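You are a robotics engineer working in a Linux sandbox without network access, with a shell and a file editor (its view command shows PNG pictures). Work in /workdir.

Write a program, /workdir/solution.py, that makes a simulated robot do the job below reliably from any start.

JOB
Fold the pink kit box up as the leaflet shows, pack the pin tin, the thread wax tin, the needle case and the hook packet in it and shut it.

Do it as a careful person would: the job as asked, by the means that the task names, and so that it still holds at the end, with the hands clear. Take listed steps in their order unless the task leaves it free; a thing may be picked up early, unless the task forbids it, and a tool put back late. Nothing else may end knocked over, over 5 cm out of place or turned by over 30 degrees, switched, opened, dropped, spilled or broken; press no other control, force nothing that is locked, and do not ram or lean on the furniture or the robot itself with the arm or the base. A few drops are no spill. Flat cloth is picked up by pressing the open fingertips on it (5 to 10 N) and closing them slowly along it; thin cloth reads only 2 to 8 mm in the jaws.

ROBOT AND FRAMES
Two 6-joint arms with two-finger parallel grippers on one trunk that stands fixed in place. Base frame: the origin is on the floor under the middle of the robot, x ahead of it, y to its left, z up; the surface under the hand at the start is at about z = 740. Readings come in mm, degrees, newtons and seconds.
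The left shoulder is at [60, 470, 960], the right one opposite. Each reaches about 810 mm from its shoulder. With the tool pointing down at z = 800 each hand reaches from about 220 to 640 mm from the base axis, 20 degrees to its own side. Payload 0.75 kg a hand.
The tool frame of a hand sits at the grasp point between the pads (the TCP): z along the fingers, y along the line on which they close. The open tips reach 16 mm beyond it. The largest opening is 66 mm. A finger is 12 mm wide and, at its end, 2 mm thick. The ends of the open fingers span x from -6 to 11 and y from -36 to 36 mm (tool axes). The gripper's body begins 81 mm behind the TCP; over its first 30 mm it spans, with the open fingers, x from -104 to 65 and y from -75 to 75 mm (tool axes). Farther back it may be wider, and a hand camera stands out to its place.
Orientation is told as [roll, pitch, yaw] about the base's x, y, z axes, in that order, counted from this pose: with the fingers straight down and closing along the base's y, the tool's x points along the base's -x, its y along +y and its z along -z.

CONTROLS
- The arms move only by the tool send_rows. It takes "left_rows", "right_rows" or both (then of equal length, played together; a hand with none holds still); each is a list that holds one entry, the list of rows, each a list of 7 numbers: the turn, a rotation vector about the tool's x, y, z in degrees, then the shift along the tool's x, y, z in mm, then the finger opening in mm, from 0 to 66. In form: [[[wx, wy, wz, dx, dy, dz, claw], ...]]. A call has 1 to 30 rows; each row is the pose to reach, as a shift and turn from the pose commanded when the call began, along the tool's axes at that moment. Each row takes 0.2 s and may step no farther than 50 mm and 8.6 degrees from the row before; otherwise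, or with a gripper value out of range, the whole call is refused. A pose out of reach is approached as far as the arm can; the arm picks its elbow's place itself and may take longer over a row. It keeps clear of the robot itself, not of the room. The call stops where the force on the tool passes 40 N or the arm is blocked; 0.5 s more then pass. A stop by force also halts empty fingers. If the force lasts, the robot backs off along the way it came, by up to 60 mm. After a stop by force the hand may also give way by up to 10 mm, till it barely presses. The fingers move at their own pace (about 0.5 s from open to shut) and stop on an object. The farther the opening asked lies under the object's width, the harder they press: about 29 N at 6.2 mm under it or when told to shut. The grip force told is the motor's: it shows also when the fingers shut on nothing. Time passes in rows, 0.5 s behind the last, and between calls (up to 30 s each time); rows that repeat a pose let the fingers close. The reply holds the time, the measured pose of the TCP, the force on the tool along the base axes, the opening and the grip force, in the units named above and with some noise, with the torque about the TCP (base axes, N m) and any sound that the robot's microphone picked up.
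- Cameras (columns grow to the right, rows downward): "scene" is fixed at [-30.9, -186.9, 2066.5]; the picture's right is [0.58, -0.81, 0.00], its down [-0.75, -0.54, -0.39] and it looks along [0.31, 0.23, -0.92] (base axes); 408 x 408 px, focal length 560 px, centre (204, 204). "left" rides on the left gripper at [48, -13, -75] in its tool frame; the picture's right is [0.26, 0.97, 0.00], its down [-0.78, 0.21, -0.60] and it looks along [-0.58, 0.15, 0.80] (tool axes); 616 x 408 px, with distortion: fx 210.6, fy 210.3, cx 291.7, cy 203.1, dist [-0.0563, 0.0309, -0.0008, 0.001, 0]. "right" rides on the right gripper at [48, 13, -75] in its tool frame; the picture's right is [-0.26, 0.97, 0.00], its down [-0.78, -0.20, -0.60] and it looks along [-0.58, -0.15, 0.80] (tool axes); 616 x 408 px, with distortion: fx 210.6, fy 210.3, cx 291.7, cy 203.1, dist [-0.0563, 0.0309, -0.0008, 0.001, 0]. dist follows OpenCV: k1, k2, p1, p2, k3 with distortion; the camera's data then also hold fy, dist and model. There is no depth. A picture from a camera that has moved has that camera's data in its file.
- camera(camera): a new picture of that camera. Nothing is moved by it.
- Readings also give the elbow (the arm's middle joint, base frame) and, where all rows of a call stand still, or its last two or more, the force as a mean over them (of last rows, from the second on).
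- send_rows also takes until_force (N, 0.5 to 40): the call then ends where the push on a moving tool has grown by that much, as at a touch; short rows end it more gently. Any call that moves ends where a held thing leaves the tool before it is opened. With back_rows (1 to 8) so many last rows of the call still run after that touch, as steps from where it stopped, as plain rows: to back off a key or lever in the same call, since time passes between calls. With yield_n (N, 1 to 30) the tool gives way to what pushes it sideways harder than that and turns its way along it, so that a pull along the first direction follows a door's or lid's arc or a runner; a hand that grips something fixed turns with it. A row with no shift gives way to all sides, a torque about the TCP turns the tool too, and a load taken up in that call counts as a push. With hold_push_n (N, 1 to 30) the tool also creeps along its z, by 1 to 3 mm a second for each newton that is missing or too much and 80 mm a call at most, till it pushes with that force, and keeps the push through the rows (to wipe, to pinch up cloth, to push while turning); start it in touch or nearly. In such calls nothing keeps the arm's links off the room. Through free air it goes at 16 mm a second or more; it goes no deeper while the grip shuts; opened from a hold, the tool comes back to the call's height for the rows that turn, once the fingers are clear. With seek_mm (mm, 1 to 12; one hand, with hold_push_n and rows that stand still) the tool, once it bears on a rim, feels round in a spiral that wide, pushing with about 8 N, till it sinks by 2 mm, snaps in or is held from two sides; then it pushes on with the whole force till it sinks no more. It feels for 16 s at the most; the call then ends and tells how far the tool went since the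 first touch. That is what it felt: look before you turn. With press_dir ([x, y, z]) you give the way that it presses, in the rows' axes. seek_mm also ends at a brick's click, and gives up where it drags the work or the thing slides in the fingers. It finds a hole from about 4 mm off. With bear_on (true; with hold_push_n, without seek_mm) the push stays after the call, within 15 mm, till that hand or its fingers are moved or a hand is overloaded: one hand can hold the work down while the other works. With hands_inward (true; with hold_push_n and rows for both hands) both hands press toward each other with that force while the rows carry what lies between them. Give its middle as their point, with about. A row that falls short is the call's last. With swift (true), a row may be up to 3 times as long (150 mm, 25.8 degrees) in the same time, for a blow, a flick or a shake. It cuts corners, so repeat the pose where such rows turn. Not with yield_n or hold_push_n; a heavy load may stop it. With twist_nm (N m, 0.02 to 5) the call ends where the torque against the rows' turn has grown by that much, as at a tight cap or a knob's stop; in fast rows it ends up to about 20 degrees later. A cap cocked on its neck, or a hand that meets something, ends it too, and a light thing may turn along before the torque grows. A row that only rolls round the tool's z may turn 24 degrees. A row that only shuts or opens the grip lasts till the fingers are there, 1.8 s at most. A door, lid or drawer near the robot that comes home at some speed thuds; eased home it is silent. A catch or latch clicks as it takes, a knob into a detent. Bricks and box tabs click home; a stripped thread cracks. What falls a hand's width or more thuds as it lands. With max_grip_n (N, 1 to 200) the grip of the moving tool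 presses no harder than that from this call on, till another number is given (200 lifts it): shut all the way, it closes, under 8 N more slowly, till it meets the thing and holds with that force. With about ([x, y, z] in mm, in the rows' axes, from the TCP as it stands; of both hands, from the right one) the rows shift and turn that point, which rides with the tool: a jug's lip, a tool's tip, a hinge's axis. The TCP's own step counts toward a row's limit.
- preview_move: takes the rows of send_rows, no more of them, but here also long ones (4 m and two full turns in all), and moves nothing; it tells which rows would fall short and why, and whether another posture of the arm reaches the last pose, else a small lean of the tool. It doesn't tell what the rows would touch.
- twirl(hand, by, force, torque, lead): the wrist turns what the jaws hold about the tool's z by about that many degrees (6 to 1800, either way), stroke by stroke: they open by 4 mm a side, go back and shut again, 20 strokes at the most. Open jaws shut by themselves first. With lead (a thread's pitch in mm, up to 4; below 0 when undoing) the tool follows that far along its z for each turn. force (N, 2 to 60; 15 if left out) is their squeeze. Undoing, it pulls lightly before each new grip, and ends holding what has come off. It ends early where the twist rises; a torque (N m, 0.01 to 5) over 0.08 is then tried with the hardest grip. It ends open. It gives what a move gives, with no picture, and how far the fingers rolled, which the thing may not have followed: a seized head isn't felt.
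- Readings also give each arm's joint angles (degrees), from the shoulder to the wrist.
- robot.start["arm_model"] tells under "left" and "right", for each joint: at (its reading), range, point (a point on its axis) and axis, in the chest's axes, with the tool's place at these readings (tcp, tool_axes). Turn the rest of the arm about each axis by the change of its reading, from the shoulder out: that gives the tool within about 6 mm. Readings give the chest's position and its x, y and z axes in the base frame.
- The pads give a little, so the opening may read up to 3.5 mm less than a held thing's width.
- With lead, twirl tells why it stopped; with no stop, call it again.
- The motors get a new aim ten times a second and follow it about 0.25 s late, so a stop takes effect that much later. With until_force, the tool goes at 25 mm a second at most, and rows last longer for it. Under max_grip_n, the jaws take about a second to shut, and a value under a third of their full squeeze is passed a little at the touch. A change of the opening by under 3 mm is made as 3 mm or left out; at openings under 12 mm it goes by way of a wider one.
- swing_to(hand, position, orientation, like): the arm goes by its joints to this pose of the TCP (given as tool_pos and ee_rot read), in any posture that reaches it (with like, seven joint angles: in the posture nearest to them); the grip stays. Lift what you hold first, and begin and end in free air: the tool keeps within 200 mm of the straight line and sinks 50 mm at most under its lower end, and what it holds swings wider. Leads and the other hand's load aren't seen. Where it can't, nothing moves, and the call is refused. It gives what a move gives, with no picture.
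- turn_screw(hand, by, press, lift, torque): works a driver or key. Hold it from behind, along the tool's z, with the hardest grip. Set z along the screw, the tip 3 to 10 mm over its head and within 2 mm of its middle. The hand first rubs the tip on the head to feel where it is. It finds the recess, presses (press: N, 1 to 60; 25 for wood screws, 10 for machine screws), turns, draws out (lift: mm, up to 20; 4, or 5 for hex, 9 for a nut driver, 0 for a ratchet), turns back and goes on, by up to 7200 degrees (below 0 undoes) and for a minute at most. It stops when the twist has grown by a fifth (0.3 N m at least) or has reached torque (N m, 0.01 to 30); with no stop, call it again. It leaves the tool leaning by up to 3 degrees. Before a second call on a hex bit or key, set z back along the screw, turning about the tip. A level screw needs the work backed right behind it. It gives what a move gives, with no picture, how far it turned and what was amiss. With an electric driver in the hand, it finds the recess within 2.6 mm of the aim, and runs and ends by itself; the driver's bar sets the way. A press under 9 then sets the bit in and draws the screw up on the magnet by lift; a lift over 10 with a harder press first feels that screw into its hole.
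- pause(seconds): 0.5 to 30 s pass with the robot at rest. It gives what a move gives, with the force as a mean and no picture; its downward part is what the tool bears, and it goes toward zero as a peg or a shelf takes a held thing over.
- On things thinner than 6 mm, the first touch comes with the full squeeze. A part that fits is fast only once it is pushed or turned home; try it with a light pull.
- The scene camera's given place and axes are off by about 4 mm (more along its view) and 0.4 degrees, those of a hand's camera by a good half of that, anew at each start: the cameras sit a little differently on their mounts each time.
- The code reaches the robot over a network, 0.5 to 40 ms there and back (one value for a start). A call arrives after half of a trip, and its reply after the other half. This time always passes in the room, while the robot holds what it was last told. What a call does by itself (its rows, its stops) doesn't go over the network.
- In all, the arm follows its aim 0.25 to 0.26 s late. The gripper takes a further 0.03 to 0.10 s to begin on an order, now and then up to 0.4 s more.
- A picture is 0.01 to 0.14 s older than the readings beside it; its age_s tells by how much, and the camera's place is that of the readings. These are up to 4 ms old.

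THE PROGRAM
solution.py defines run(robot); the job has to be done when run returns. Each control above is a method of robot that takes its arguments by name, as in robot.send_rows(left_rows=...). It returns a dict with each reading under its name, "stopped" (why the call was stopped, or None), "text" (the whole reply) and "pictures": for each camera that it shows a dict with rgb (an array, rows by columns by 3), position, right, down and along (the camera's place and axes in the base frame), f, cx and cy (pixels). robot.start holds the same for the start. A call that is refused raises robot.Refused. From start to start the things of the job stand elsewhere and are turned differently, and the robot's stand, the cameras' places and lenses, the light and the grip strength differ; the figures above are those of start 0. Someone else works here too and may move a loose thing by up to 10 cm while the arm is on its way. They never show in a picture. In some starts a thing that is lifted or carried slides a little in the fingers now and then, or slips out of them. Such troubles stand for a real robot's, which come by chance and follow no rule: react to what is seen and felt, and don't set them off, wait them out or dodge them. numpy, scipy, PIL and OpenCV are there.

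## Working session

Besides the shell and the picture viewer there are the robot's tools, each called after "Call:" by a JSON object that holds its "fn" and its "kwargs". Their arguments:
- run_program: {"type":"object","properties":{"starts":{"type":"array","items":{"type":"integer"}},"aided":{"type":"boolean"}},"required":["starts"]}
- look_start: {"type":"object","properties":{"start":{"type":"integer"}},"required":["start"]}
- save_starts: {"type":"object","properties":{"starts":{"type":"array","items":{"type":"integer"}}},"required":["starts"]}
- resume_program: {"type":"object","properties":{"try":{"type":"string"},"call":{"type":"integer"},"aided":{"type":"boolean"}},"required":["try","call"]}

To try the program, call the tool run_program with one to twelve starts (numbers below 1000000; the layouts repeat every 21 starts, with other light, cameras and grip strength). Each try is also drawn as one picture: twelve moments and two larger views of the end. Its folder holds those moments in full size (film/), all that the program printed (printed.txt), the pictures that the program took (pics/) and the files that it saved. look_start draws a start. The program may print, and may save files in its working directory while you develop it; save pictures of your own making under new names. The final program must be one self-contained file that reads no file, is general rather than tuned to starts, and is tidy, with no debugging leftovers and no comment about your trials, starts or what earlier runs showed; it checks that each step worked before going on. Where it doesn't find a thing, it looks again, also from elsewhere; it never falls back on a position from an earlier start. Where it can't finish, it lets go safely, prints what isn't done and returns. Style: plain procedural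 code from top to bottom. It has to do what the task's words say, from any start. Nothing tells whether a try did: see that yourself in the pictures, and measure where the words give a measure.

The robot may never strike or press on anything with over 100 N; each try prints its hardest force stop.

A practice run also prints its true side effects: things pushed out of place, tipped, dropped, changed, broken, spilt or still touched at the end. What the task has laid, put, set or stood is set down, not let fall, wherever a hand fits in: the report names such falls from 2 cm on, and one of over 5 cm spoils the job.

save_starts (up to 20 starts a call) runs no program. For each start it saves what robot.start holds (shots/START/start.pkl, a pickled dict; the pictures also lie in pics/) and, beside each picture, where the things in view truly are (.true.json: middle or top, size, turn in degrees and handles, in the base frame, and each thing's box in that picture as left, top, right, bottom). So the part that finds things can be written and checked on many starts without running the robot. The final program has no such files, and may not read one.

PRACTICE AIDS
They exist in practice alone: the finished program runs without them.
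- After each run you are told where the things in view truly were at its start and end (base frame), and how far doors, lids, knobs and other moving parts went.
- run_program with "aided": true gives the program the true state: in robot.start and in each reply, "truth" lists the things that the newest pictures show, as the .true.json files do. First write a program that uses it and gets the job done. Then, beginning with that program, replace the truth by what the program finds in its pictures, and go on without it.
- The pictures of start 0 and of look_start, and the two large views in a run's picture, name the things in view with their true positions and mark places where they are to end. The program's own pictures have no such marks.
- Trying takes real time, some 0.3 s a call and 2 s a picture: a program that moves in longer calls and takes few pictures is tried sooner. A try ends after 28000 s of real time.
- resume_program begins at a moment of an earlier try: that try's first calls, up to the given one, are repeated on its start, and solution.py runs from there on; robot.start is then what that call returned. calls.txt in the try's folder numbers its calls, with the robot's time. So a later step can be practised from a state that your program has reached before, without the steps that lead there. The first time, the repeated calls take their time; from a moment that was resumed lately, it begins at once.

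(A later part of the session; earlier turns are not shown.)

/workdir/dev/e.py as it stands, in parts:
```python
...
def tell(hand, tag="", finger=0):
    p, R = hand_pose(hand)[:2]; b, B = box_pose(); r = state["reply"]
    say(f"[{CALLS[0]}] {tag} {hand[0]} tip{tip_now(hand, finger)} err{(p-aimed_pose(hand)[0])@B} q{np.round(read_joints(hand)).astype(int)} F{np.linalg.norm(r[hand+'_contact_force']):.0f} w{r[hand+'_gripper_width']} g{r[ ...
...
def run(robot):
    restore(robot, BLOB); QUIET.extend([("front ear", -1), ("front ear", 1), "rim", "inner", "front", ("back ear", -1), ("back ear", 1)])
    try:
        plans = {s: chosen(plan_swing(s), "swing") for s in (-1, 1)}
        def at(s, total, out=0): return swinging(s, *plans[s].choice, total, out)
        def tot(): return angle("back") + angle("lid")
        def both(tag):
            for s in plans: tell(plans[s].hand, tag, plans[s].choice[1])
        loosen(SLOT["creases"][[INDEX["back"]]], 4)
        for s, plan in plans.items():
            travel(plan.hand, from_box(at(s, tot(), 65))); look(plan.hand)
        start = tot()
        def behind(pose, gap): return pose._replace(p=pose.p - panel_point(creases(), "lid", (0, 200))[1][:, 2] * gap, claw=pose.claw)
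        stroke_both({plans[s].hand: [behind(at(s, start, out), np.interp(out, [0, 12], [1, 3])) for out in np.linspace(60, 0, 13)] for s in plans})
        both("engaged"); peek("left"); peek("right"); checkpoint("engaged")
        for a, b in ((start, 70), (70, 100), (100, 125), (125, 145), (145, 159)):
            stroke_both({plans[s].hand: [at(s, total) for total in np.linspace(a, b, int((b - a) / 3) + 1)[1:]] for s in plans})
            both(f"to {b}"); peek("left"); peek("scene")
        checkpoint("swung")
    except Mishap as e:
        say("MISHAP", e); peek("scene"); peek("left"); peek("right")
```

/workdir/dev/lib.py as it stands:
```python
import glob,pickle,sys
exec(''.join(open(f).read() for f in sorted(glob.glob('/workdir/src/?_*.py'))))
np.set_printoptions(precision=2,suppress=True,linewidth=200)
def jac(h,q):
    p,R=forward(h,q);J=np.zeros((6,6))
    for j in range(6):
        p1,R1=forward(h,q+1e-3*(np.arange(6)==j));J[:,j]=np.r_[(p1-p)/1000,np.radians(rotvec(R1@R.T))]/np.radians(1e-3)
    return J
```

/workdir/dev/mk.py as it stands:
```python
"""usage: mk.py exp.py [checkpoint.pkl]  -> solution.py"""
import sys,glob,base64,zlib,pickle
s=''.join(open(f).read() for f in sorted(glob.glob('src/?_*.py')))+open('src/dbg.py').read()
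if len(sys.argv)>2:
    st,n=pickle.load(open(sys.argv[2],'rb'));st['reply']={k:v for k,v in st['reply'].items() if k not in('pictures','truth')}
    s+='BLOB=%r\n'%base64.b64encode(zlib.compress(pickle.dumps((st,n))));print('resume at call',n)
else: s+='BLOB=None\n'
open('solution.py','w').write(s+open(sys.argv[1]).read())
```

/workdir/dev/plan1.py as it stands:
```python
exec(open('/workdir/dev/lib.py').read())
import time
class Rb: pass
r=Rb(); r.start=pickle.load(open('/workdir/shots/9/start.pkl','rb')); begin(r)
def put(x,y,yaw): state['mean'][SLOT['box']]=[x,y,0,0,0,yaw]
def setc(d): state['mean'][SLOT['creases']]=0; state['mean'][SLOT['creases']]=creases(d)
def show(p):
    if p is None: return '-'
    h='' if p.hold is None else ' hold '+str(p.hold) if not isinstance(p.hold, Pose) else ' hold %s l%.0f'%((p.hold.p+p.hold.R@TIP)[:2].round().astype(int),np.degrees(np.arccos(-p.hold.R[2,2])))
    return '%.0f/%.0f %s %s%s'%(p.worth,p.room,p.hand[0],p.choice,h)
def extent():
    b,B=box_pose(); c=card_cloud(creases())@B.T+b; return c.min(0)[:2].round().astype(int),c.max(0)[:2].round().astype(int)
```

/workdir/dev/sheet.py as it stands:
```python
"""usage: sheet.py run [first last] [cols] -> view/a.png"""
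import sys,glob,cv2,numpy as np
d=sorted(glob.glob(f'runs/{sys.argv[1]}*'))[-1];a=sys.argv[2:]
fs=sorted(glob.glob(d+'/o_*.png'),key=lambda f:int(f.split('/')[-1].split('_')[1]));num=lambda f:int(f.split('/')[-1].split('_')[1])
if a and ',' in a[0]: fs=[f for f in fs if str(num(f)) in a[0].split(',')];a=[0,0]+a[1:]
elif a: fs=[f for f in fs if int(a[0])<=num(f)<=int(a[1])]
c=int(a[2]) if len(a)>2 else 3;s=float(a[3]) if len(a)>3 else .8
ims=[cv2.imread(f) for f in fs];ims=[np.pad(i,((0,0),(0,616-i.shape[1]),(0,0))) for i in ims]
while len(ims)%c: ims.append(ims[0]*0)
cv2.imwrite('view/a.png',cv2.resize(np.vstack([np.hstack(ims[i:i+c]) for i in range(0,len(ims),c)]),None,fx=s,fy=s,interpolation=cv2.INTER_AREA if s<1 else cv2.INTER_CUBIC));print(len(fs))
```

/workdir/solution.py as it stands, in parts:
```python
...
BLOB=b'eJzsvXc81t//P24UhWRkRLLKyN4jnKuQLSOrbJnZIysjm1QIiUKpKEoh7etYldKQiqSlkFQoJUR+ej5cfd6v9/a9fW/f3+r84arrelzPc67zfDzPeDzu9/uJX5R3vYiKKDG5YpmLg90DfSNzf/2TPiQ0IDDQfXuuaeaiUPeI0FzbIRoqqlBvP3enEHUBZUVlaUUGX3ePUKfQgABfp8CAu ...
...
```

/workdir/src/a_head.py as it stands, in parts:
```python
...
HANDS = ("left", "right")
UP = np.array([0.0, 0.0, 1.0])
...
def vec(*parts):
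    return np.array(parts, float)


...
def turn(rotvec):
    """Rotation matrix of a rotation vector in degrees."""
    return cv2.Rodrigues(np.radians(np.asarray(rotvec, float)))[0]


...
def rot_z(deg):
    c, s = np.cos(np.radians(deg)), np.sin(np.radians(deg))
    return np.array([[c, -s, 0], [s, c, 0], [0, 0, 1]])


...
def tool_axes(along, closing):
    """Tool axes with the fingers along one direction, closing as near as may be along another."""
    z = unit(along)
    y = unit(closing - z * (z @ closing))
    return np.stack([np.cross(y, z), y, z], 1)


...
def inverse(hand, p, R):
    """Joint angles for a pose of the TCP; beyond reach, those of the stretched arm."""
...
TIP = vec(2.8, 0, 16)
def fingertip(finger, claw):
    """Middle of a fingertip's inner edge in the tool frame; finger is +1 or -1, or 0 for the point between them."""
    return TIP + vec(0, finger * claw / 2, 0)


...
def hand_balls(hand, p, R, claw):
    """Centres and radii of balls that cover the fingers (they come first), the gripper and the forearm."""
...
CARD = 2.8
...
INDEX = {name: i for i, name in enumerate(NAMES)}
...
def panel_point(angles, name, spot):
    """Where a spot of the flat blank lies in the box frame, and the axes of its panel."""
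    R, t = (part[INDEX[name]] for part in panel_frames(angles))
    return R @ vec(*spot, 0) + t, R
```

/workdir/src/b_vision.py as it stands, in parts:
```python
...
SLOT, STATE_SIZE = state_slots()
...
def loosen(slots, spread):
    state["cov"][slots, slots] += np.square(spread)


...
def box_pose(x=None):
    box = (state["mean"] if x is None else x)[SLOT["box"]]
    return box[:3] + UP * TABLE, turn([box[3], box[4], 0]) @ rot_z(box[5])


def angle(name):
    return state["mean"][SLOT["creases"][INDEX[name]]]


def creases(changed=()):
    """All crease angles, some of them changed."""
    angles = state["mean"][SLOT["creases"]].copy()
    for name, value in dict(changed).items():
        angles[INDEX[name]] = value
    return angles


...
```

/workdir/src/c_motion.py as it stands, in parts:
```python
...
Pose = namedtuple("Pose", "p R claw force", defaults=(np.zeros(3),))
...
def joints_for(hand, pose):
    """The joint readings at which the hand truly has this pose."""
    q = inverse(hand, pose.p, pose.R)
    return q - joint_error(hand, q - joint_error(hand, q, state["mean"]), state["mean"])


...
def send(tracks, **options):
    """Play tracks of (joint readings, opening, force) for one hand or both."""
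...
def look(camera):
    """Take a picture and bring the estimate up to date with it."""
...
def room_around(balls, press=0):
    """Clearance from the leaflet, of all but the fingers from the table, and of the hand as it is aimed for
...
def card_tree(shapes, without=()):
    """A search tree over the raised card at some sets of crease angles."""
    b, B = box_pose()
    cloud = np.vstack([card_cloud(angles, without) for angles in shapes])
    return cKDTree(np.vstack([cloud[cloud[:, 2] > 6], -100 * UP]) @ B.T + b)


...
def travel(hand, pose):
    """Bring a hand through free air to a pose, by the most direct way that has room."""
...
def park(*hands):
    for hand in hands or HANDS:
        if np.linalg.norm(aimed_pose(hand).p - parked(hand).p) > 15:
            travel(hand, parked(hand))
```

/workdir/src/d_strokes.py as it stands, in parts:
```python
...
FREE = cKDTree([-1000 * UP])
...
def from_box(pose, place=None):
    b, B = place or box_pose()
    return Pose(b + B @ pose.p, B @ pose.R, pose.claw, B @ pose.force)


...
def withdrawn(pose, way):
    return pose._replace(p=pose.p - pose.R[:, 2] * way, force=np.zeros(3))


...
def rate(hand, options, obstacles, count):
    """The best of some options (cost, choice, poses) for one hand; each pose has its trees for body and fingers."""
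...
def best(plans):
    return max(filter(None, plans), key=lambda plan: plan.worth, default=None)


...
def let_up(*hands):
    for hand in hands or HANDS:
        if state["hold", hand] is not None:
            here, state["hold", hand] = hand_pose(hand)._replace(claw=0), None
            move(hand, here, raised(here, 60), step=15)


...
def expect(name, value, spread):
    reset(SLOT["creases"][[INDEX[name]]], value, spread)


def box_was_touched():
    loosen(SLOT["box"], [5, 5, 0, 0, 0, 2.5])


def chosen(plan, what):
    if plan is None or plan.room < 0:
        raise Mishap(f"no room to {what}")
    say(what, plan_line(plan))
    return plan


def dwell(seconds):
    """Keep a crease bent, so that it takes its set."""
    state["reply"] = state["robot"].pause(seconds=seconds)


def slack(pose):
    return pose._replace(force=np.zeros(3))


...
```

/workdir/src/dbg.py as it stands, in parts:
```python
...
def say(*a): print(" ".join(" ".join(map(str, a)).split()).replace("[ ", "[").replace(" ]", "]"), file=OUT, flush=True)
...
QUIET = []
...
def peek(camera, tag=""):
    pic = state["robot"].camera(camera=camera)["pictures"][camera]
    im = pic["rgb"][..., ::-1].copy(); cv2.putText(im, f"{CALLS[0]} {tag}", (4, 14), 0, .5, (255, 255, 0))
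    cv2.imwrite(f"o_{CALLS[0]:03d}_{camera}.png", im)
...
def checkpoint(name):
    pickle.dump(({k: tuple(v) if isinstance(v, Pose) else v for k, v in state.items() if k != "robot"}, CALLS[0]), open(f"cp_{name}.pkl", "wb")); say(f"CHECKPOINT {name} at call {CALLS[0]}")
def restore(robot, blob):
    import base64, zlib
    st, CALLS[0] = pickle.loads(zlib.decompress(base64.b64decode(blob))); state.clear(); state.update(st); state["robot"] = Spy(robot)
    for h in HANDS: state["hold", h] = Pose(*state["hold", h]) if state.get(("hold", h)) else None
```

View /workdir/view/a.png

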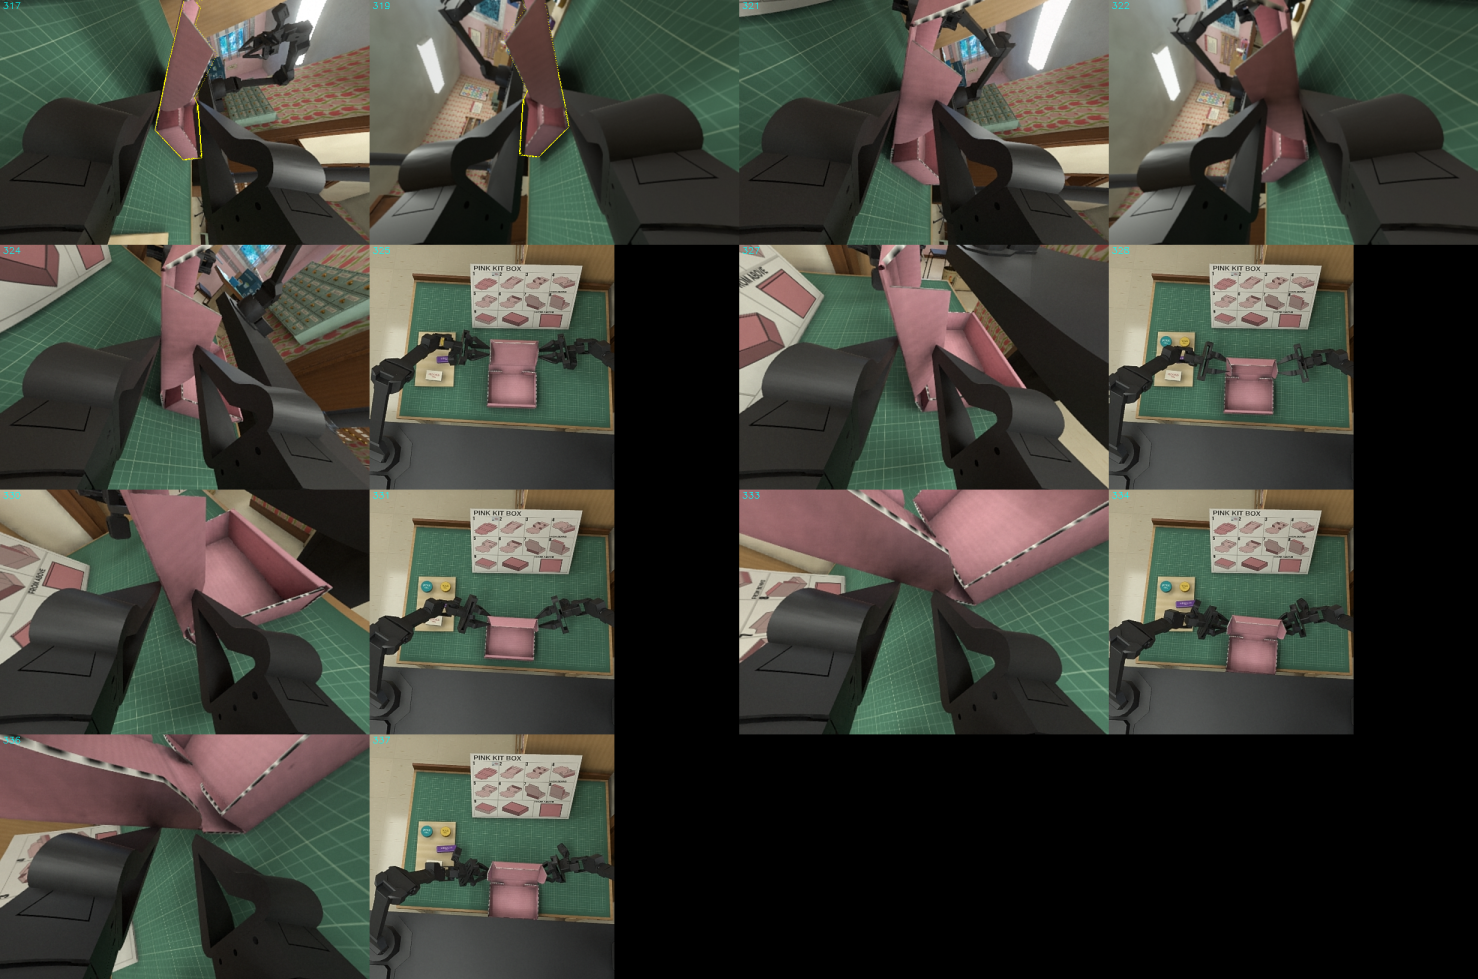

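```bash
cd /workdir && cat > src/g_close.py <<'E'


# ---------------------------------------------------------------- shutting the lid
# Each hand folds a wing right under the lid and pinches the two together, so that the wings pass inside the walls.

LID_HINGE = 119.7


def lid_shape(total):
    """Crease angles as the lid swings over: the back wall goes first, then the lid's own crease."""
    back = np.interp(total, [0, 55, 100], [0, 55, 90])
    return creases({"back": back, "lid": total - back})


def clasping(s, skew, finger, total, overlap=22, claw=0, push=0):
    """A hand at wing s, its fingertips so far in from the lid's edge, while the lid has swung so far."""
    point, F = panel_point(lid_shape(total), "lid", (s * (92 - overlap), LID_HINGE + 98))
    R = F @ turn([0, s * np.interp(total, [50, 120], [5, 20]), 0]) @ rot_z(s * skew) @ tool_axes(vec(-s, 0, 0), finger * UP)
    return Pose(point + F[:, 2] * 8.5 - R @ TIP, R, claw, vec(-s * push, 0, -np.interp(total, [60, 90], [0, 2])))


def plan_swing(s):
    hand, start = HANDS[bool((box_pose()[1] @ vec(s, 0, 0))[1] < 0)], angle("back") + angle("lid")
    totals = (start, 70, 100, 130, 165)
    options = [(abs(skew) / 10, (skew, finger), [clasping(s, skew, finger, start, -35, 34)]
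                + [clasping(s, skew, finger, total) for total in totals])
               for skew, finger in product((-30, -20, -10, 0, 10, 20, 30), (-1, 1))]
    return best(rate(hand, options, [(card_tree([lid_shape(total)]), FREE) for total in (start, *totals)], 1))


def stroke_both(poses, **options):
    """Play equally many poses with both hands."""
    send({hand: [(joints_for(hand, pose), pose.claw, pose.force) for pose in map(from_box, poses[hand])] for hand in HANDS},
         **options)
E
cat > /tmp/t.py <<'E'
exec(open('/workdir/dev/plan1.py').read())
T={("side",-1):91,("side",1):91,"front":90,"rim":84,"inner":96,("front ear",-1):90,("front ear",1):90,("back ear",-1):85,("back ear",1):85,"back":37,"flap":64,("wing",-1):59,("wing",1):59}
for pl in [(330,0,-90),(350,0,-88),(370,0,-90)]:
    setc(T); put(*pl); t=time.time(); print(pl, extent())
    for s in (-1,1):
        p=plan_swing(s); print('  ',show(p))
        if p:
            for tt in (37,100,165):
                q=from_box(clasping(s,*p.choice,tt)); print('     ',inverse(p.hand,q.p,q.R).round(), q.p, q.R[:,2], room_around(hand_balls(p.hand,*q[:3])))
E
python3 /tmp/t.py
```

```text
(330, 0, -90) (array([ 258, -113]), array([546, 113]))
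   12/13 l (10, 1)
      [ 21.  65.  65.  95.  81. 103.] [514.03  86.18 835.  ] [-0.19 -0.98 -0.04] 7.5467039862954834
      [ 28.  37. 104.  93.  71.  30.] [380.54  85.64 885.32] [-0.23 -0.95 -0.22] 42.492295167652514
      [ 41.  35. 129. 130.  57. -64.] [306.16  85.26 812.03] [ 0.08 -0.93 -0.37] 24.13837096366194
   12/13 r (10, -1)
      [ 21.  65.  65.  95.  81. 103.] [514.03 -86.18 835.  ] [-0.19  0.98 -0.04] 7.5467039862954834
      [ 28.  37. 104.  93.  71.  30.] [380.54 -85.64 885.32] [-0.23  0.95 -0.22] 42.492295167652514
      [ 41.  35. 129. 130.  57. -64.] [306.16 -85.26 812.03] [ 0.08  0.93 -0.37] 24.13837096366194
(350, 0, -88) (array([ 275, -108]), array([569, 119]))
   9/10 l (10, 1)
      [ 20.  66.  62.  95.  80. 104.] [530.91  92.55 835.  ] [-0.16 -0.99 -0.04] 7.5467039862954834
      [ 27.  38. 102.  94.  71.  31.] [397.52  87.35 885.32] [-0.2  -0.96 -0.22] 42.492295167652514
      [ 40.  35. 127. 130.  56. -63.] [323.2   84.38 812.03] [ 0.11 -0.92 -0.37] 24.13837096366194
   -1/-1 r (0, -1)
      [ 21.  68.  62. 104.  80. 100.] [534.66 -79.54 833.31] [-0.09  0.99  0.07] -5.662533558156042
      [26. 46. 94. 95. 83. 30.] [403.91 -83.57 882.53] [-0.3   0.95 -0.05] 18.31687535300341
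      [ 34.  40. 117. 107.  62. -50.] [331.84 -85.72 811.22] [-0.12  0.94 -0.33] 19.441140881311412
(370, 0, -90) (array([ 298, -113]), array([586, 113]))
   -1/-1 l (0, 1)
      [ 20.  70.  59. 104.  79. 102.] [551.77  85.94 833.31] [-0.05 -1.    0.07] -5.662533558156042
      [25. 47. 92. 95. 82. 31.] [420.97  85.4  882.53] [-0.27 -0.96 -0.05] 18.31687535300341
      [ 33.  40. 115. 107.  61. -49.] [348.86  85.04 811.22] [-0.09 -0.94 -0.33] 19.441140881311412
   -1/-1 r (0, -1)
      [ 20.  70.  59. 104.  79. 102.] [551.77 -85.94 833.31] [-0.05  1.    0.07] -5.662533558156042
      [25. 47. 92. 95. 82. 31.] [420.97 -85.4  882.53] [-0.27  0.96 -0.05] 18.31687535300341
      [ 33.  40. 115. 107.  61. -49.] [348.86 -85.04 811.22] [-0.09  0.94 -0.33] 19.441140881311412
```

```bash
cd /workdir && sed -i 's/np.interp(total, \[50, 120\], \[5, 20\])/np.interp(total, [38, 58, 120], [-8, 8, 20])/' src/g_close.py && python3 /tmp/t.py | grep -v '^      ' 
cat dev/common.py > dev/e.py; cat >> dev/e.py <<'E'
def run(robot):
    restore(robot, BLOB); QUIET.extend([("front ear", -1), ("front ear", 1), "rim", "inner", "front", ("back ear", -1), ("back ear", 1)])
    try:
        plans = {s: chosen(plan_swing(s), "swing") for s in (-1, 1)}
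        def at(s, *a): return clasping(s, *plans[s].choice, *a)
        def tot(): return angle("back") + angle("lid")
        def both(tag):
            for s in plans: tell(plans[s].hand, tag)
        loosen(SLOT["creases"][[INDEX["back"]]], 4)
        for s, plan in plans.items():
            travel(plan.hand, from_box(at(s, tot(), -40, 34))); look(plan.hand)
        start = tot()
        stroke_both({plans[s].hand: [at(s, start, o, 34, np.interp(o, [-14, -4], [0, 4])) for o in np.linspace(-35, 22, 16)] for s in plans})
        both("engaged"); peek("left"); peek("right")
        stroke_both({plans[s].hand: [at(s, t, 22, 34, 4) for t in np.linspace(start, 56, 6)] for s in plans})
        both("raised")
        stroke_both({plans[s].hand: [at(s, 56, 22, 0, 3)] * 6 for s in plans}, max_grip_n=15)
        both("closed"); peek("left"); peek("right"); checkpoint("engaged")
        for a, b in ((56, 75), (75, 100), (100, 125), (125, 140), (140, 157)):
            stroke_both({plans[s].hand: [at(s, total, 22, 0, 2) for total in np.linspace(a, b, int((b - a) / 3) + 1)[1:]] for s in plans})
            both(f"to {b}"); peek("left")
        peek("scene"); checkpoint("swung")
    except Mishap as e:
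        say("MISHAP", e); peek("scene"); peek("left"); peek("right")
E
python3 dev/mk.py dev/e.py runs/044_start9/cp_wings.pkl
```

```text
(330, 0, -90) (array([ 258, -113]), array([546, 113]))
   24/25 l (10, 1)
   24/25 r (10, -1)
(350, 0, -88) (array([ 275, -108]), array([569, 119]))
   24/25 l (10, 1)
   21/22 r (10, -1)
(370, 0, -90) (array([ 298, -113]), array([586, 113]))
   19/20 l (10, 1)
   19/20 r (10, -1)
resume at call 315
```

Call:
{"fn": "resume_program", "kwargs": {"try": "044_start9", "call": 315, "aided": true}}

```text
start 9: the program ran to its end; ended at 676 s after 22 calls; force stops 0; side effects: kitbox lid is still touched; kitbox right dust is still touched; kitbox left dust is still touched; picture: runs/046_start9/film.png
truly, at the start (base frame, mm): pink kit box middle [448.0, -71.0, 741.0], turned 0.0 degrees; pin tin middle [528.0, 374.0, 757.0], turned -88.0 degrees; pink kit box inside top [448.0, -69.0, 743.0], turned 0.0 degrees; thread wax tin middle [532.0, 294.0, 757.0], turned -88.0 degrees; needle case middle [455.0, 331.0, 757.0], turned -84.0 degrees; hook packet middle [382.0, 328.0, 757.0], turned -93.0 degrees; notions board middle [460.0, 331.0, 744.0], turned -88.0 degrees; pink kit box left side middle [328.0, -71.0, 741.0], turned to 0.0 degrees (shut 90.0, open 0.0); pink kit box left back ear middle [328.0, 25.0, 741.0], turned to 0.0 degrees (shut 90.0, open 0.0); pink kit box lid flap middle [449.0, 201.0, 741.0], turned to 0.0 degrees (shut 90.0, open 0.0); pink kit box left lid wing middle [339.0, 119.0, 741.0], turned to 0.0 degrees (shut 90.0, open 0.0); pink kit box left front ear middle [328.0, -168.0, 741.0], turned to -0.0 degrees (shut 90.0, open 0.0); pink kit box back wall middle [449.0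, 25.0, 741.0], turned to -0.0 degrees (shut 90.0, open 0.0); pink kit box lid middle [449.0, 115.0, 741.0], turned to 0.0 degrees (shut 90.0, open 0.0); pink kit box front wall middle [448.0, -167.0, 741.0], turned to -0.0 degrees (shut 90.0, open 0.0); pink kit box wall top middle [448.0, -194.0, 741.0], turned to -0.0 degrees (shut 90.0, open 0.0)
truly, at the end (base frame, mm): pink kit box middle [344.0, -8.0, 741.0], turned -81.0 degrees; pin tin middle [528.0, 374.0, 757.0], turned -88.0 degrees; pink kit box inside top [345.0, -8.0, 743.0], turned -81.0 degrees; thread wax tin middle [532.0, 294.0, 757.0], turned -88.0 degrees; needle case middle [455.0, 331.0, 757.0], turned -84.0 degrees; pink kit box right lid wing middle [381.0, -94.0, 826.0], turned to 92.9 degrees (shut 90.0, open 0.0); pink kit box left lid wing middle [364.0, 71.0, 835.0], turned to 163.8 degrees (shut 90.0, open 0.0); pink kit box right side middle [359.0, -102.0, 766.0], turned to 91.7 degrees (shut 90.0, open 0.0); pink kit box lid middle [381.0, -2.0, 837.0], turned to 57.7 degrees (shut 90.0, open 0.0); pink kit box right back ear middle [400.0, -92.0, 765.0], turned to 172.0 degrees (shut 90.0, open 0.0); pink kit box lid flap middle [318.0, -12.0, 879.0], turned to 64.0 degrees (shut 90.0, open 0.0); pink kit box left side middle [328.0, 87.0, 766.0], turned to 90.5 degrees (shut 90.0, open 0.0); pink kit box left back ear middle [400.0, 72.0, 765.0], turned to 88.8 degrees (shut 90.0, open 0.0); pink kit box wall top middle [276.0, -19.0, 790.0], turned to 76.3 degrees (shut 90.0, open 0.0); pink kit box inner wall middle [280.0, -19.0, 767.0], turned to 102.6 degrees (shut 90.0, open 0.0); pink kit box back wall middle [420.0, 5.0, 765.0], turned to 75.4 degrees (shut 90.0, open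 0.0)
truly, parts that move: pink kit box left side turns from 90 (shut) to 0 (open) degrees: 0 at the start, 0 to 90.5 on the way, 90.5 at the end; pink kit box left back ear turns from 90 (shut) to 0 (open) degrees: 0 at the start, 0 to 88.8 on the way, 88.8 at the end; pink kit box lid flap turns from 90 (shut) to 0 (open) degrees: 0 at the start, 0 to 64 on the way, 64 at the end; pink kit box left lid wing turns from 90 (shut) to 0 (open) degrees: 0 at the start, 0 to 172 on the way, 163.8 at the end; pink kit box left front ear turns from 90 (shut) to 0 (open) degrees: -0 at the start, -0 to -0 on the way, -0 at the end; pink kit box back wall turns from 90 (shut) to 0 (open) degrees: -0 at the start, -0 to 75.4 on the way, 75.4 at the end; pink kit box lid turns from 90 (shut) to 0 (open) degrees: 0 at the start, -0.7 to 59.4 on the way, 57.7 at the end; pink kit box front wall turns from 90 (shut) to 0 (open) degrees: -0 at the start, -0 to 89.6 on the way, 89.6 at the end
```

```bash
cd /workdir && cat runs/046_start9/dbg.txt; python3 dev/sheet.py 046_start9 230 370 4 0.6
```

```text
swing PLAN 24/25 l (10, 1)
swing PLAN 23/24 r (10, -1)
[317] look left 148/150 EST [349.9 0.4 -88.1] back=37 lid=1 flap=65 ssi-=92 wwi-=59 ssi+=91 wwi+=62 TRUE (356,3,1,-88) back=38 flap=64 ssi-=90 wwi-=59 wwi+=59
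[319] look right 62/63 EST [350. 0.7 -88.2] back=37 lid=1 flap=65 ssi-=92 wwi-=59 ssi+=91 wwi+=62 TRUE (356,3,1,-88) back=38 flap=64 ssi-=90 wwi-=59 ssi+=89 wwi+=59
[320] engaged l tip[-68.9 180.5 62.8] err[0.3 -0.2 -1.3] q[21 56 76 92 67 105] F16 w35.0 g0.1 (353,-4,2,-88) back=36 lid=-1 flap=64 ssi-=90 wwi-=122 ssi+=89 wwi+=117
[320] engaged r tip[64.6 177.1 62.] err[-4.4 -3.3 -1.9] q[23 59 68 90 66 108] F17 w34.7 g6.2 (353,-4,2,-88) back=36 lid=-1 flap=64 ssi-=90 wwi-=122 ssi+=89 wwi+=117
[323] raised l tip[-64.7 140.6 86.3] err[5.3 -5.6 -1.9] q[22 55 78 93 77 83] F5 w35.6 g1.5 (342,-12,6,-83,t3) back=40 lid=11 flap=64 ssi-=90 wwi-=122 ssi+=89 wwi+=109
[323] raised r tip[66.4 143.9 82.] err[-3.6 -2.6 -4.7] q[23 59 70 92 76 88] F10 w37.5 g18.2 (342,-12,6,-83,t3) back=40 lid=11 flap=64 ssi-=90 wwi-=122 ssi+=89 wwi+=109
[324] closed l tip[-65.9 141.7 93.8] err[4.1 -4.5 -1.4] q[22 55 77 93 77 83] F4 w10.9 g5.1 (341,-14,8,-82,t4) back=42 lid=10 flap=64 ssi-=90 wwi-=156 ssi+=89 wwi+=111
[324] closed r tip[66.1 143. 83.6] err[-3.9 -3.3 -3.4] q[23 59 69 92 76 88] F11 w36.7 g14.4 (341,-14,8,-82,t4) back=42 lid=10 flap=64 ssi-=90 wwi-=156 ssi+=89 wwi+=111
CHECKPOINT engaged at call 326
[327] to 75 l tip[-69.2 104.8 115.3] err[0.8 -0. -5.3] q[23 49 87 91 76 63] F13 w6.4 g17.5 (343,-13,2,-82) back=56 lid=16 flap=64 ssi-=90 wwi-=172 ssi+=89 wwi+=104
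[327] to 75 r tip[65.3 100.8 112.8] err[-4.7 -3.8 -2.7] q[25 51 81 90 76 65] F14 w40.6 g17.5 (343,-13,2,-82) back=56 lid=16 flap=64 ssi-=90 wwi-=172 ssi+=89 wwi+=104
[329] to 100 l tip[-67. 46. 133.] err[3. -0.3 2.1] q[27 38 101 91 70 34] F10 w8.4 g17.7 (346,-14,3,-80,t1) back=74 lid=24 flap=64 ssi-=90 wwi-=168 ssi+=89 wwi+=100
[329] to 100 r tip[69.2 46.5 126.8] err[-0.8 0.3 -0.7] q[27 41 96 89 70 34] F12 w42.3 g16.3 (346,-14,3,-80,t1) back=74 lid=24 flap=64 ssi-=90 wwi-=168 ssi+=89 wwi+=100
[331] to 125 l tip[-69.4 9.7 112.5] err[0.5 1.1 2.2] q[31 33 112 95 61 5] F8 w9.0 g16.4 (341,-12,7,-83,t3) back=65 lid=59 flap=64 ssi-=90 wwi-=166 ssi+=89 wwi+=94
[331] to 125 r tip[69. 7.5 99.] err[-1.1 -0.8 -1.4] q[31 35 108 91 61 5] F13 w45.4 g17.4 (341,-12,7,-83,t3) back=65 lid=59 flap=64 ssi-=90 wwi-=166 ssi+=89 wwi+=94
[333] to 140 l tip[-65.6 -4.5 104.6] err[4.3 4.1 14.3] q[35 30 119 105 55 -17] F10 w10.6 g17.6 (343,-9,3,-81,t1) lid=58 flap=64 ssi-=90 wwi-=164 ssi+=90 wwi+=94
[333] to 140 r tip[72.5 -1.7 82.5] err[2.6 6.8 3.2] q[33 33 115 101 54 -14] F13 w45.9 g17.7 (343,-9,3,-81,t1) lid=58 flap=64 ssi-=90 wwi-=164 ssi+=90 wwi+=94
[335] to 157 l tip[-64. -5.8 95.7] err[5.6 15.5 34.2] q[38 30 124 121 55 -46] F31 w14.6 g16.7 (344,-8,1,-81) lid=58 flap=64 ssi-=90 wwi-=164 ssi+=92 wwi+=93
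[335] to 157 r tip[73.1 0.3 66.3] err[3.5 21.3 18.8] q[35 33 121 116 53 -41] F22 w49.8 g17.2 (344,-8,1,-81) lid=58 flap=64 ssi-=90 wwi-=164 ssi+=92 wwi+=93
CHECKPOINT swung at call 337
12
```

View /workdir/view/a.png

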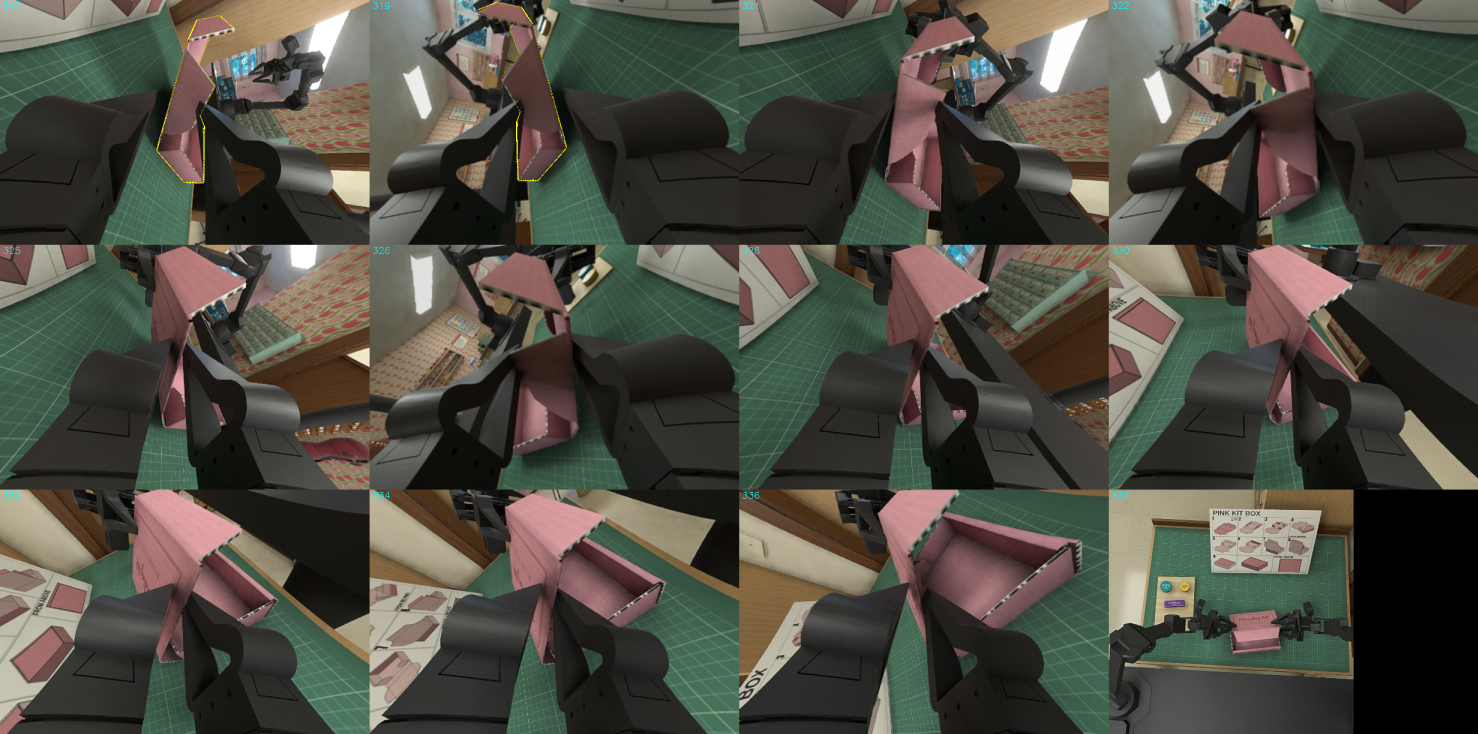

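```bash
cd /workdir && cat > src/g_close.py <<'E'


# ---------------------------------------------------------------- shutting the lid

LID_HINGE = 119.7


def lid_swing():
    return angle("back") + angle("lid")


def lid_shape(total):
    """Crease angles as the lid swings over: the back wall goes first, then the lid's own crease."""
    back = min(total - angle("lid"), np.interp(total - angle("lid"), [55, 100], [55, 90]))
    return creases({"back": back, "lid": total - back})


def astride(s, u, skew, finger, total, tilt, overlap, behind, claw, force=np.zeros(3)):
    """A hand from side s astride the lid's edge and wing, u from the hinge: one fingertip lies behind the lid."""
    point, F = panel_point(lid_shape(total), "lid", (s * (92 - overlap), LID_HINGE + u))
    R = F @ turn([0, s * tilt, 0]) @ rot_z(s * skew) @ tool_axes(vec(-s, 0, 0), -finger * UP)
    return Pose(point - F[:, 2] * (CARD / 2 + behind) - R @ fingertip(finger, claw), R, claw, force)


def hand_at_side(s):
    return HANDS[bool((box_pose()[1] @ vec(s, 0, 0))[1] < 0)]


def wing_creasing(s, skew, finger, steps):
    """One fingertip pushes the wing on past square, and the fingers then shut on lid and wing together."""
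    keys = np.array([
        # swung on by, tilt, overlap, gap behind the lid, opening, push
        (0, -4, -40, 5, 29, 0), (0, -4, -14, 5, 29, 0), (0, -4, -3, 5, 29, 3), (3, -1, 8, 2, 26, 4), (6, 2, 16, 0, 22, 4),
        (8, 4, 21, 0, 14, 3), (8, 4, 22, 0, 6, 0)])
    keys = [[np.interp(k, range(len(keys)), key) for key in keys.T] for k in np.arange(steps * (len(keys) - 1) + 1) / steps]
    return [astride(s, 90, skew, finger, lid_swing() + key[0], *key[1:5], vec(-s * key[5], 0, 0)) for key in keys]


def plan_creasing(s):
    options = [(abs(skew) / 10, (skew, finger), wing_creasing(s, skew, finger, 1)[::3])
               for skew, finger in product(range(-30, 31, 10), (-1, 1))]
    return best(rate(hand_at_side(s), options, [(card_tree([creases()]), FREE)] * 3, 1))


def stroke_both(poses, **options):
    """Play equally many poses with both hands."""
    send({hand: [(joints_for(hand, pose), pose.claw, pose.force) for pose in map(from_box, poses[hand])] for hand in HANDS},
         **options)


def crease_wings():
    """Fold both wings flat under the lid, so that they spring back no farther than square."""
    plans = {s: chosen(plan_creasing(s), "crease a wing") for s in (-1, 1)}
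    let_up()
    for s, plan in plans.items():
        travel(plan.hand, from_box(withdrawn(wing_creasing(s, *plan.choice, 1)[0], 10)))
        look(plan.hand)
    poses = {plan.hand: wing_creasing(s, *plan.choice, 4) for s, plan in plans.items()}
    stroke_both({hand: poses[hand][:17] for hand in HANDS}); tell("left", "pushed"); tell("right", "pushed"); peek("left"); peek("right")
    stroke_both({hand: poses[hand][17:] + [poses[hand][-1]._replace(claw=0)] * 3 for hand in HANDS})
    tell("left", "shut"); tell("right", "shut"); peek("left"); peek("right")
    dwell(4)
    stroke_both({hand: [slack(pose)._replace(claw=pose.claw + 8) for pose in poses[hand][::-2]] for hand in HANDS})
    for s in (-1, 1):
        expect(("wing", s), 98, 8)
    loosen(SLOT["creases"][[INDEX["back"], INDEX["lid"]]], [5, 3])
    box_was_touched()
    for hand in HANDS:
        look(hand)
E
cat dev/common.py > dev/e.py; cat >> dev/e.py <<'E'
def run(robot):
    restore(robot, BLOB); QUIET.extend([("front ear", -1), ("front ear", 1), "rim", "inner", "front", ("back ear", -1), ("back ear", 1)])
    try:
        loosen(SLOT["creases"][[INDEX["back"]]], 4)
        crease_wings(); park(); look("scene")
        checkpoint("creased")
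    except Mishap as e:
        say("MISHAP", e); peek("scene"); peek("left"); peek("right")
E
python3 dev/mk.py dev/e.py runs/044_start9/cp_wings.pkl
```

```text
resume at call 315
```

Call:
{"fn": "resume_program", "kwargs": {"try": "044_start9", "call": 315, "aided": true}}

```text
start 9: the program ran to its end; ended at 685 s after 17 calls; force stops 0; side effects: none; picture: runs/047_start9/film.png
truly, at the start (base frame, mm): pink kit box middle [448.0, -71.0, 741.0], turned 0.0 degrees; pin tin middle [528.0, 374.0, 757.0], turned -88.0 degrees; pink kit box inside top [448.0, -69.0, 743.0], turned 0.0 degrees; thread wax tin middle [532.0, 294.0, 757.0], turned -88.0 degrees; needle case middle [455.0, 331.0, 757.0], turned -84.0 degrees; hook packet middle [382.0, 328.0, 757.0], turned -93.0 degrees; notions board middle [460.0, 331.0, 744.0], turned -88.0 degrees; pink kit box left side middle [328.0, -71.0, 741.0], turned to 0.0 degrees (shut 90.0, open 0.0); pink kit box left back ear middle [328.0, 25.0, 741.0], turned to 0.0 degrees (shut 90.0, open 0.0); pink kit box lid flap middle [449.0, 201.0, 741.0], turned to 0.0 degrees (shut 90.0, open 0.0); pink kit box left lid wing middle [339.0, 119.0, 741.0], turned to 0.0 degrees (shut 90.0, open 0.0); pink kit box left front ear middle [328.0, -168.0, 741.0], turned to -0.0 degrees (shut 90.0, open 0.0); pink kit box back wall middle [449.0, 25.0, 741.0], turned to -0.0 degrees (shut 90.0, open 0.0); pink kit box lid middle [449.0, 115.0, 741.0], turned to 0.0 degrees (shut 90.0, open 0.0); pink kit box front wall middle [448.0, -167.0, 741.0], turned to -0.0 degrees (shut 90.0, open 0.0); pink kit box wall top middle [448.0, -194.0, 741.0], turned to -0.0 degrees (shut 90.0, open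 0.0)
truly, at the end (base frame, mm): pink kit box middle [349.0, 18.0, 741.0], turned -87.0 degrees; pin tin middle [528.0, 374.0, 757.0], turned -88.0 degrees; pink kit box inside top [351.0, 18.0, 743.0], turned -87.0 degrees; thread wax tin middle [532.0, 294.0, 757.0], turned -88.0 degrees; needle case middle [455.0, 331.0, 757.0], turned -84.0 degrees; hook packet middle [382.0, 328.0, 757.0], turned -93.0 degrees; notions board middle [460.0, 331.0, 744.0], turned -88.0 degrees; pink kit box left side middle [343.0, 114.0, 766.0], turned to 90.5 degrees (shut 90.0, open 0.0); pink kit box left lid wing middle [498.0, 115.0, 827.0], turned to 103.1 degrees (shut 90.0, open 0.0); pink kit box right side middle [355.0, -79.0, 766.0], turned to 88.7 degrees (shut 90.0, open 0.0); pink kit box left back ear middle [415.0, 91.0, 765.0], turned to 86.4 degrees (shut 90.0, open 0.0); pink kit box wall top middle [281.0, 14.0, 790.0], turned to 76.3 degrees (shut 90.0, open 0.0); pink kit box right lid wing middle [509.0, -66.0, 827.0], turned to 87.2 degrees (shut 90.0, open 0.0); pink kit box right back ear middle [424.0, -48.0, 766.0], turned to 84.0 degrees (shut 90.0, open 0.0); pink kit box inner wall middle [284.0, 14.0, 768.0], turned to 102.6 degrees (shut 90.0, open 0.0); pink kit box front wall middle [277.0, 14.0, 766.0], turned to 89.6 degrees (shut 90.0, open 0.0)
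truly, parts that move: pink kit box left side turns from 90 (shut) to 0 (open) degrees: 0 at the start, 0 to 90.5 on the way, 90.5 at the end; pink kit box left back ear turns from 90 (shut) to 0 (open) degrees: 0 at the start, 0 to 86.9 on the way, 86.4 at the end; pink kit box lid flap turns from 90 (shut) to 0 (open) degrees: 0 at the start, 0 to 64 on the way, 64 at the end; pink kit box left lid wing turns from 90 (shut) to 0 (open) degrees: 0 at the start, 0 to 172 on the way, 103.1 at the end; pink kit box left front ear turns from 90 (shut) to 0 (open) degrees: -0 at the start, -0 to -0 on the way, -0 at the end; pink kit box back wall turns from 90 (shut) to 0 (open) degrees: -0 at the start, -0 to 42.8 on the way, 37.3 at the end; pink kit box lid turns from 90 (shut) to 0 (open) degrees: 0 at the start, -0.3 to 2.3 on the way, -0.3 at the end; pink kit box front wall turns from 90 (shut) to 0 (open) degrees: -0 at the start, -0 to 89.6 on the way, 89.6 at the end
```

```bash
cd /workdir && cat runs/047_start9/dbg.txt; python3 dev/sheet.py 047_start9 230 370 4 0.6
```

```text
crease a wing PLAN 21/21 l (0, 1)
crease a wing PLAN 14/14 r (0, -1)
[317] look left 48/49 EST [349.8 0.7 -88.1] back=38 lid=1 flap=65 ssi-=92 wwi-=59 ssi+=91 wwi+=62 TRUE (356,3,1,-88) back=38 flap=64 ssi-=90 wwi-=59 wwi+=59
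[319] look right 0/0 EST [349.8 0.7 -88.1] back=38 lid=1 flap=65 ssi-=92 wwi-=59 ssi+=91 wwi+=62 TRUE (356,3,1,-88) back=38 flap=64 ssi-=90 wwi-=59 ssi+=89 wwi+=59
[320] pushed l tip[-79.2 166.5 62.8] err[-2.5 2.8 -0.5] q[21 58 81 105 76 -95] F15 w21.8 g1.1 (354,11,2,-88) back=43 flap=64 ssi-=90 wwi-=136 ssi+=89 wwi+=114
[320] pushed r tip[75. 160.6 60.] err[-1.4 -2.3 -2.7] q[22 61 73 103 75 -91] F18 w23.5 g2.2 (354,11,2,-88) back=43 flap=64 ssi-=90 wwi-=136 ssi+=89 wwi+=114
[323] shut l tip[-74.2 169.7 63.3] err[-4. 4.3 -2.1] q[21 61 77 105 78 -95] F11 w6.7 g4.4 (355,14,1,-87) back=42 lid=2 flap=64 ssi-=90 wwi-=172 ssi+=89 wwi+=146
[323] shut r tip[70.2 165.2 60.2] err[-0. 0.1 -4.6] q[22 64 69 103 76 -91] F13 w8.7 g8.7 (355,14,1,-87) back=42 lid=2 flap=64 ssi-=90 wwi-=172 ssi+=89 wwi+=146
[328] look left 38/38 EST [348.5 0.3 -87.8] back=38 flap=65 ssi-=92 wwi-=98 ssi+=91 wwi+=98 TRUE (349,18,1,-87) back=37 flap=64 ssi-=90 wwi-=103 ssi+=89 wwi+=87
[329] look right 0/17 EST [348.5 0.3 -87.8] back=38 flap=65 ssi-=92 wwi-=98 ssi+=91 wwi+=98 TRUE (349,18,1,-87) back=37 flap=64 ssi-=90 wwi-=103 ssi+=89 wwi+=87
[332] look scene 145/191 EST [347.5 10.8 -85.5] back=39 lid=1 flap=65 ssi-=92 wwi-=98 ssi+=91 wwi+=91 TRUE (349,18,1,-87) ssi-=90 wwi-=103 ssi+=89 wwi+=87
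CHECKPOINT creased at call 332
9
```

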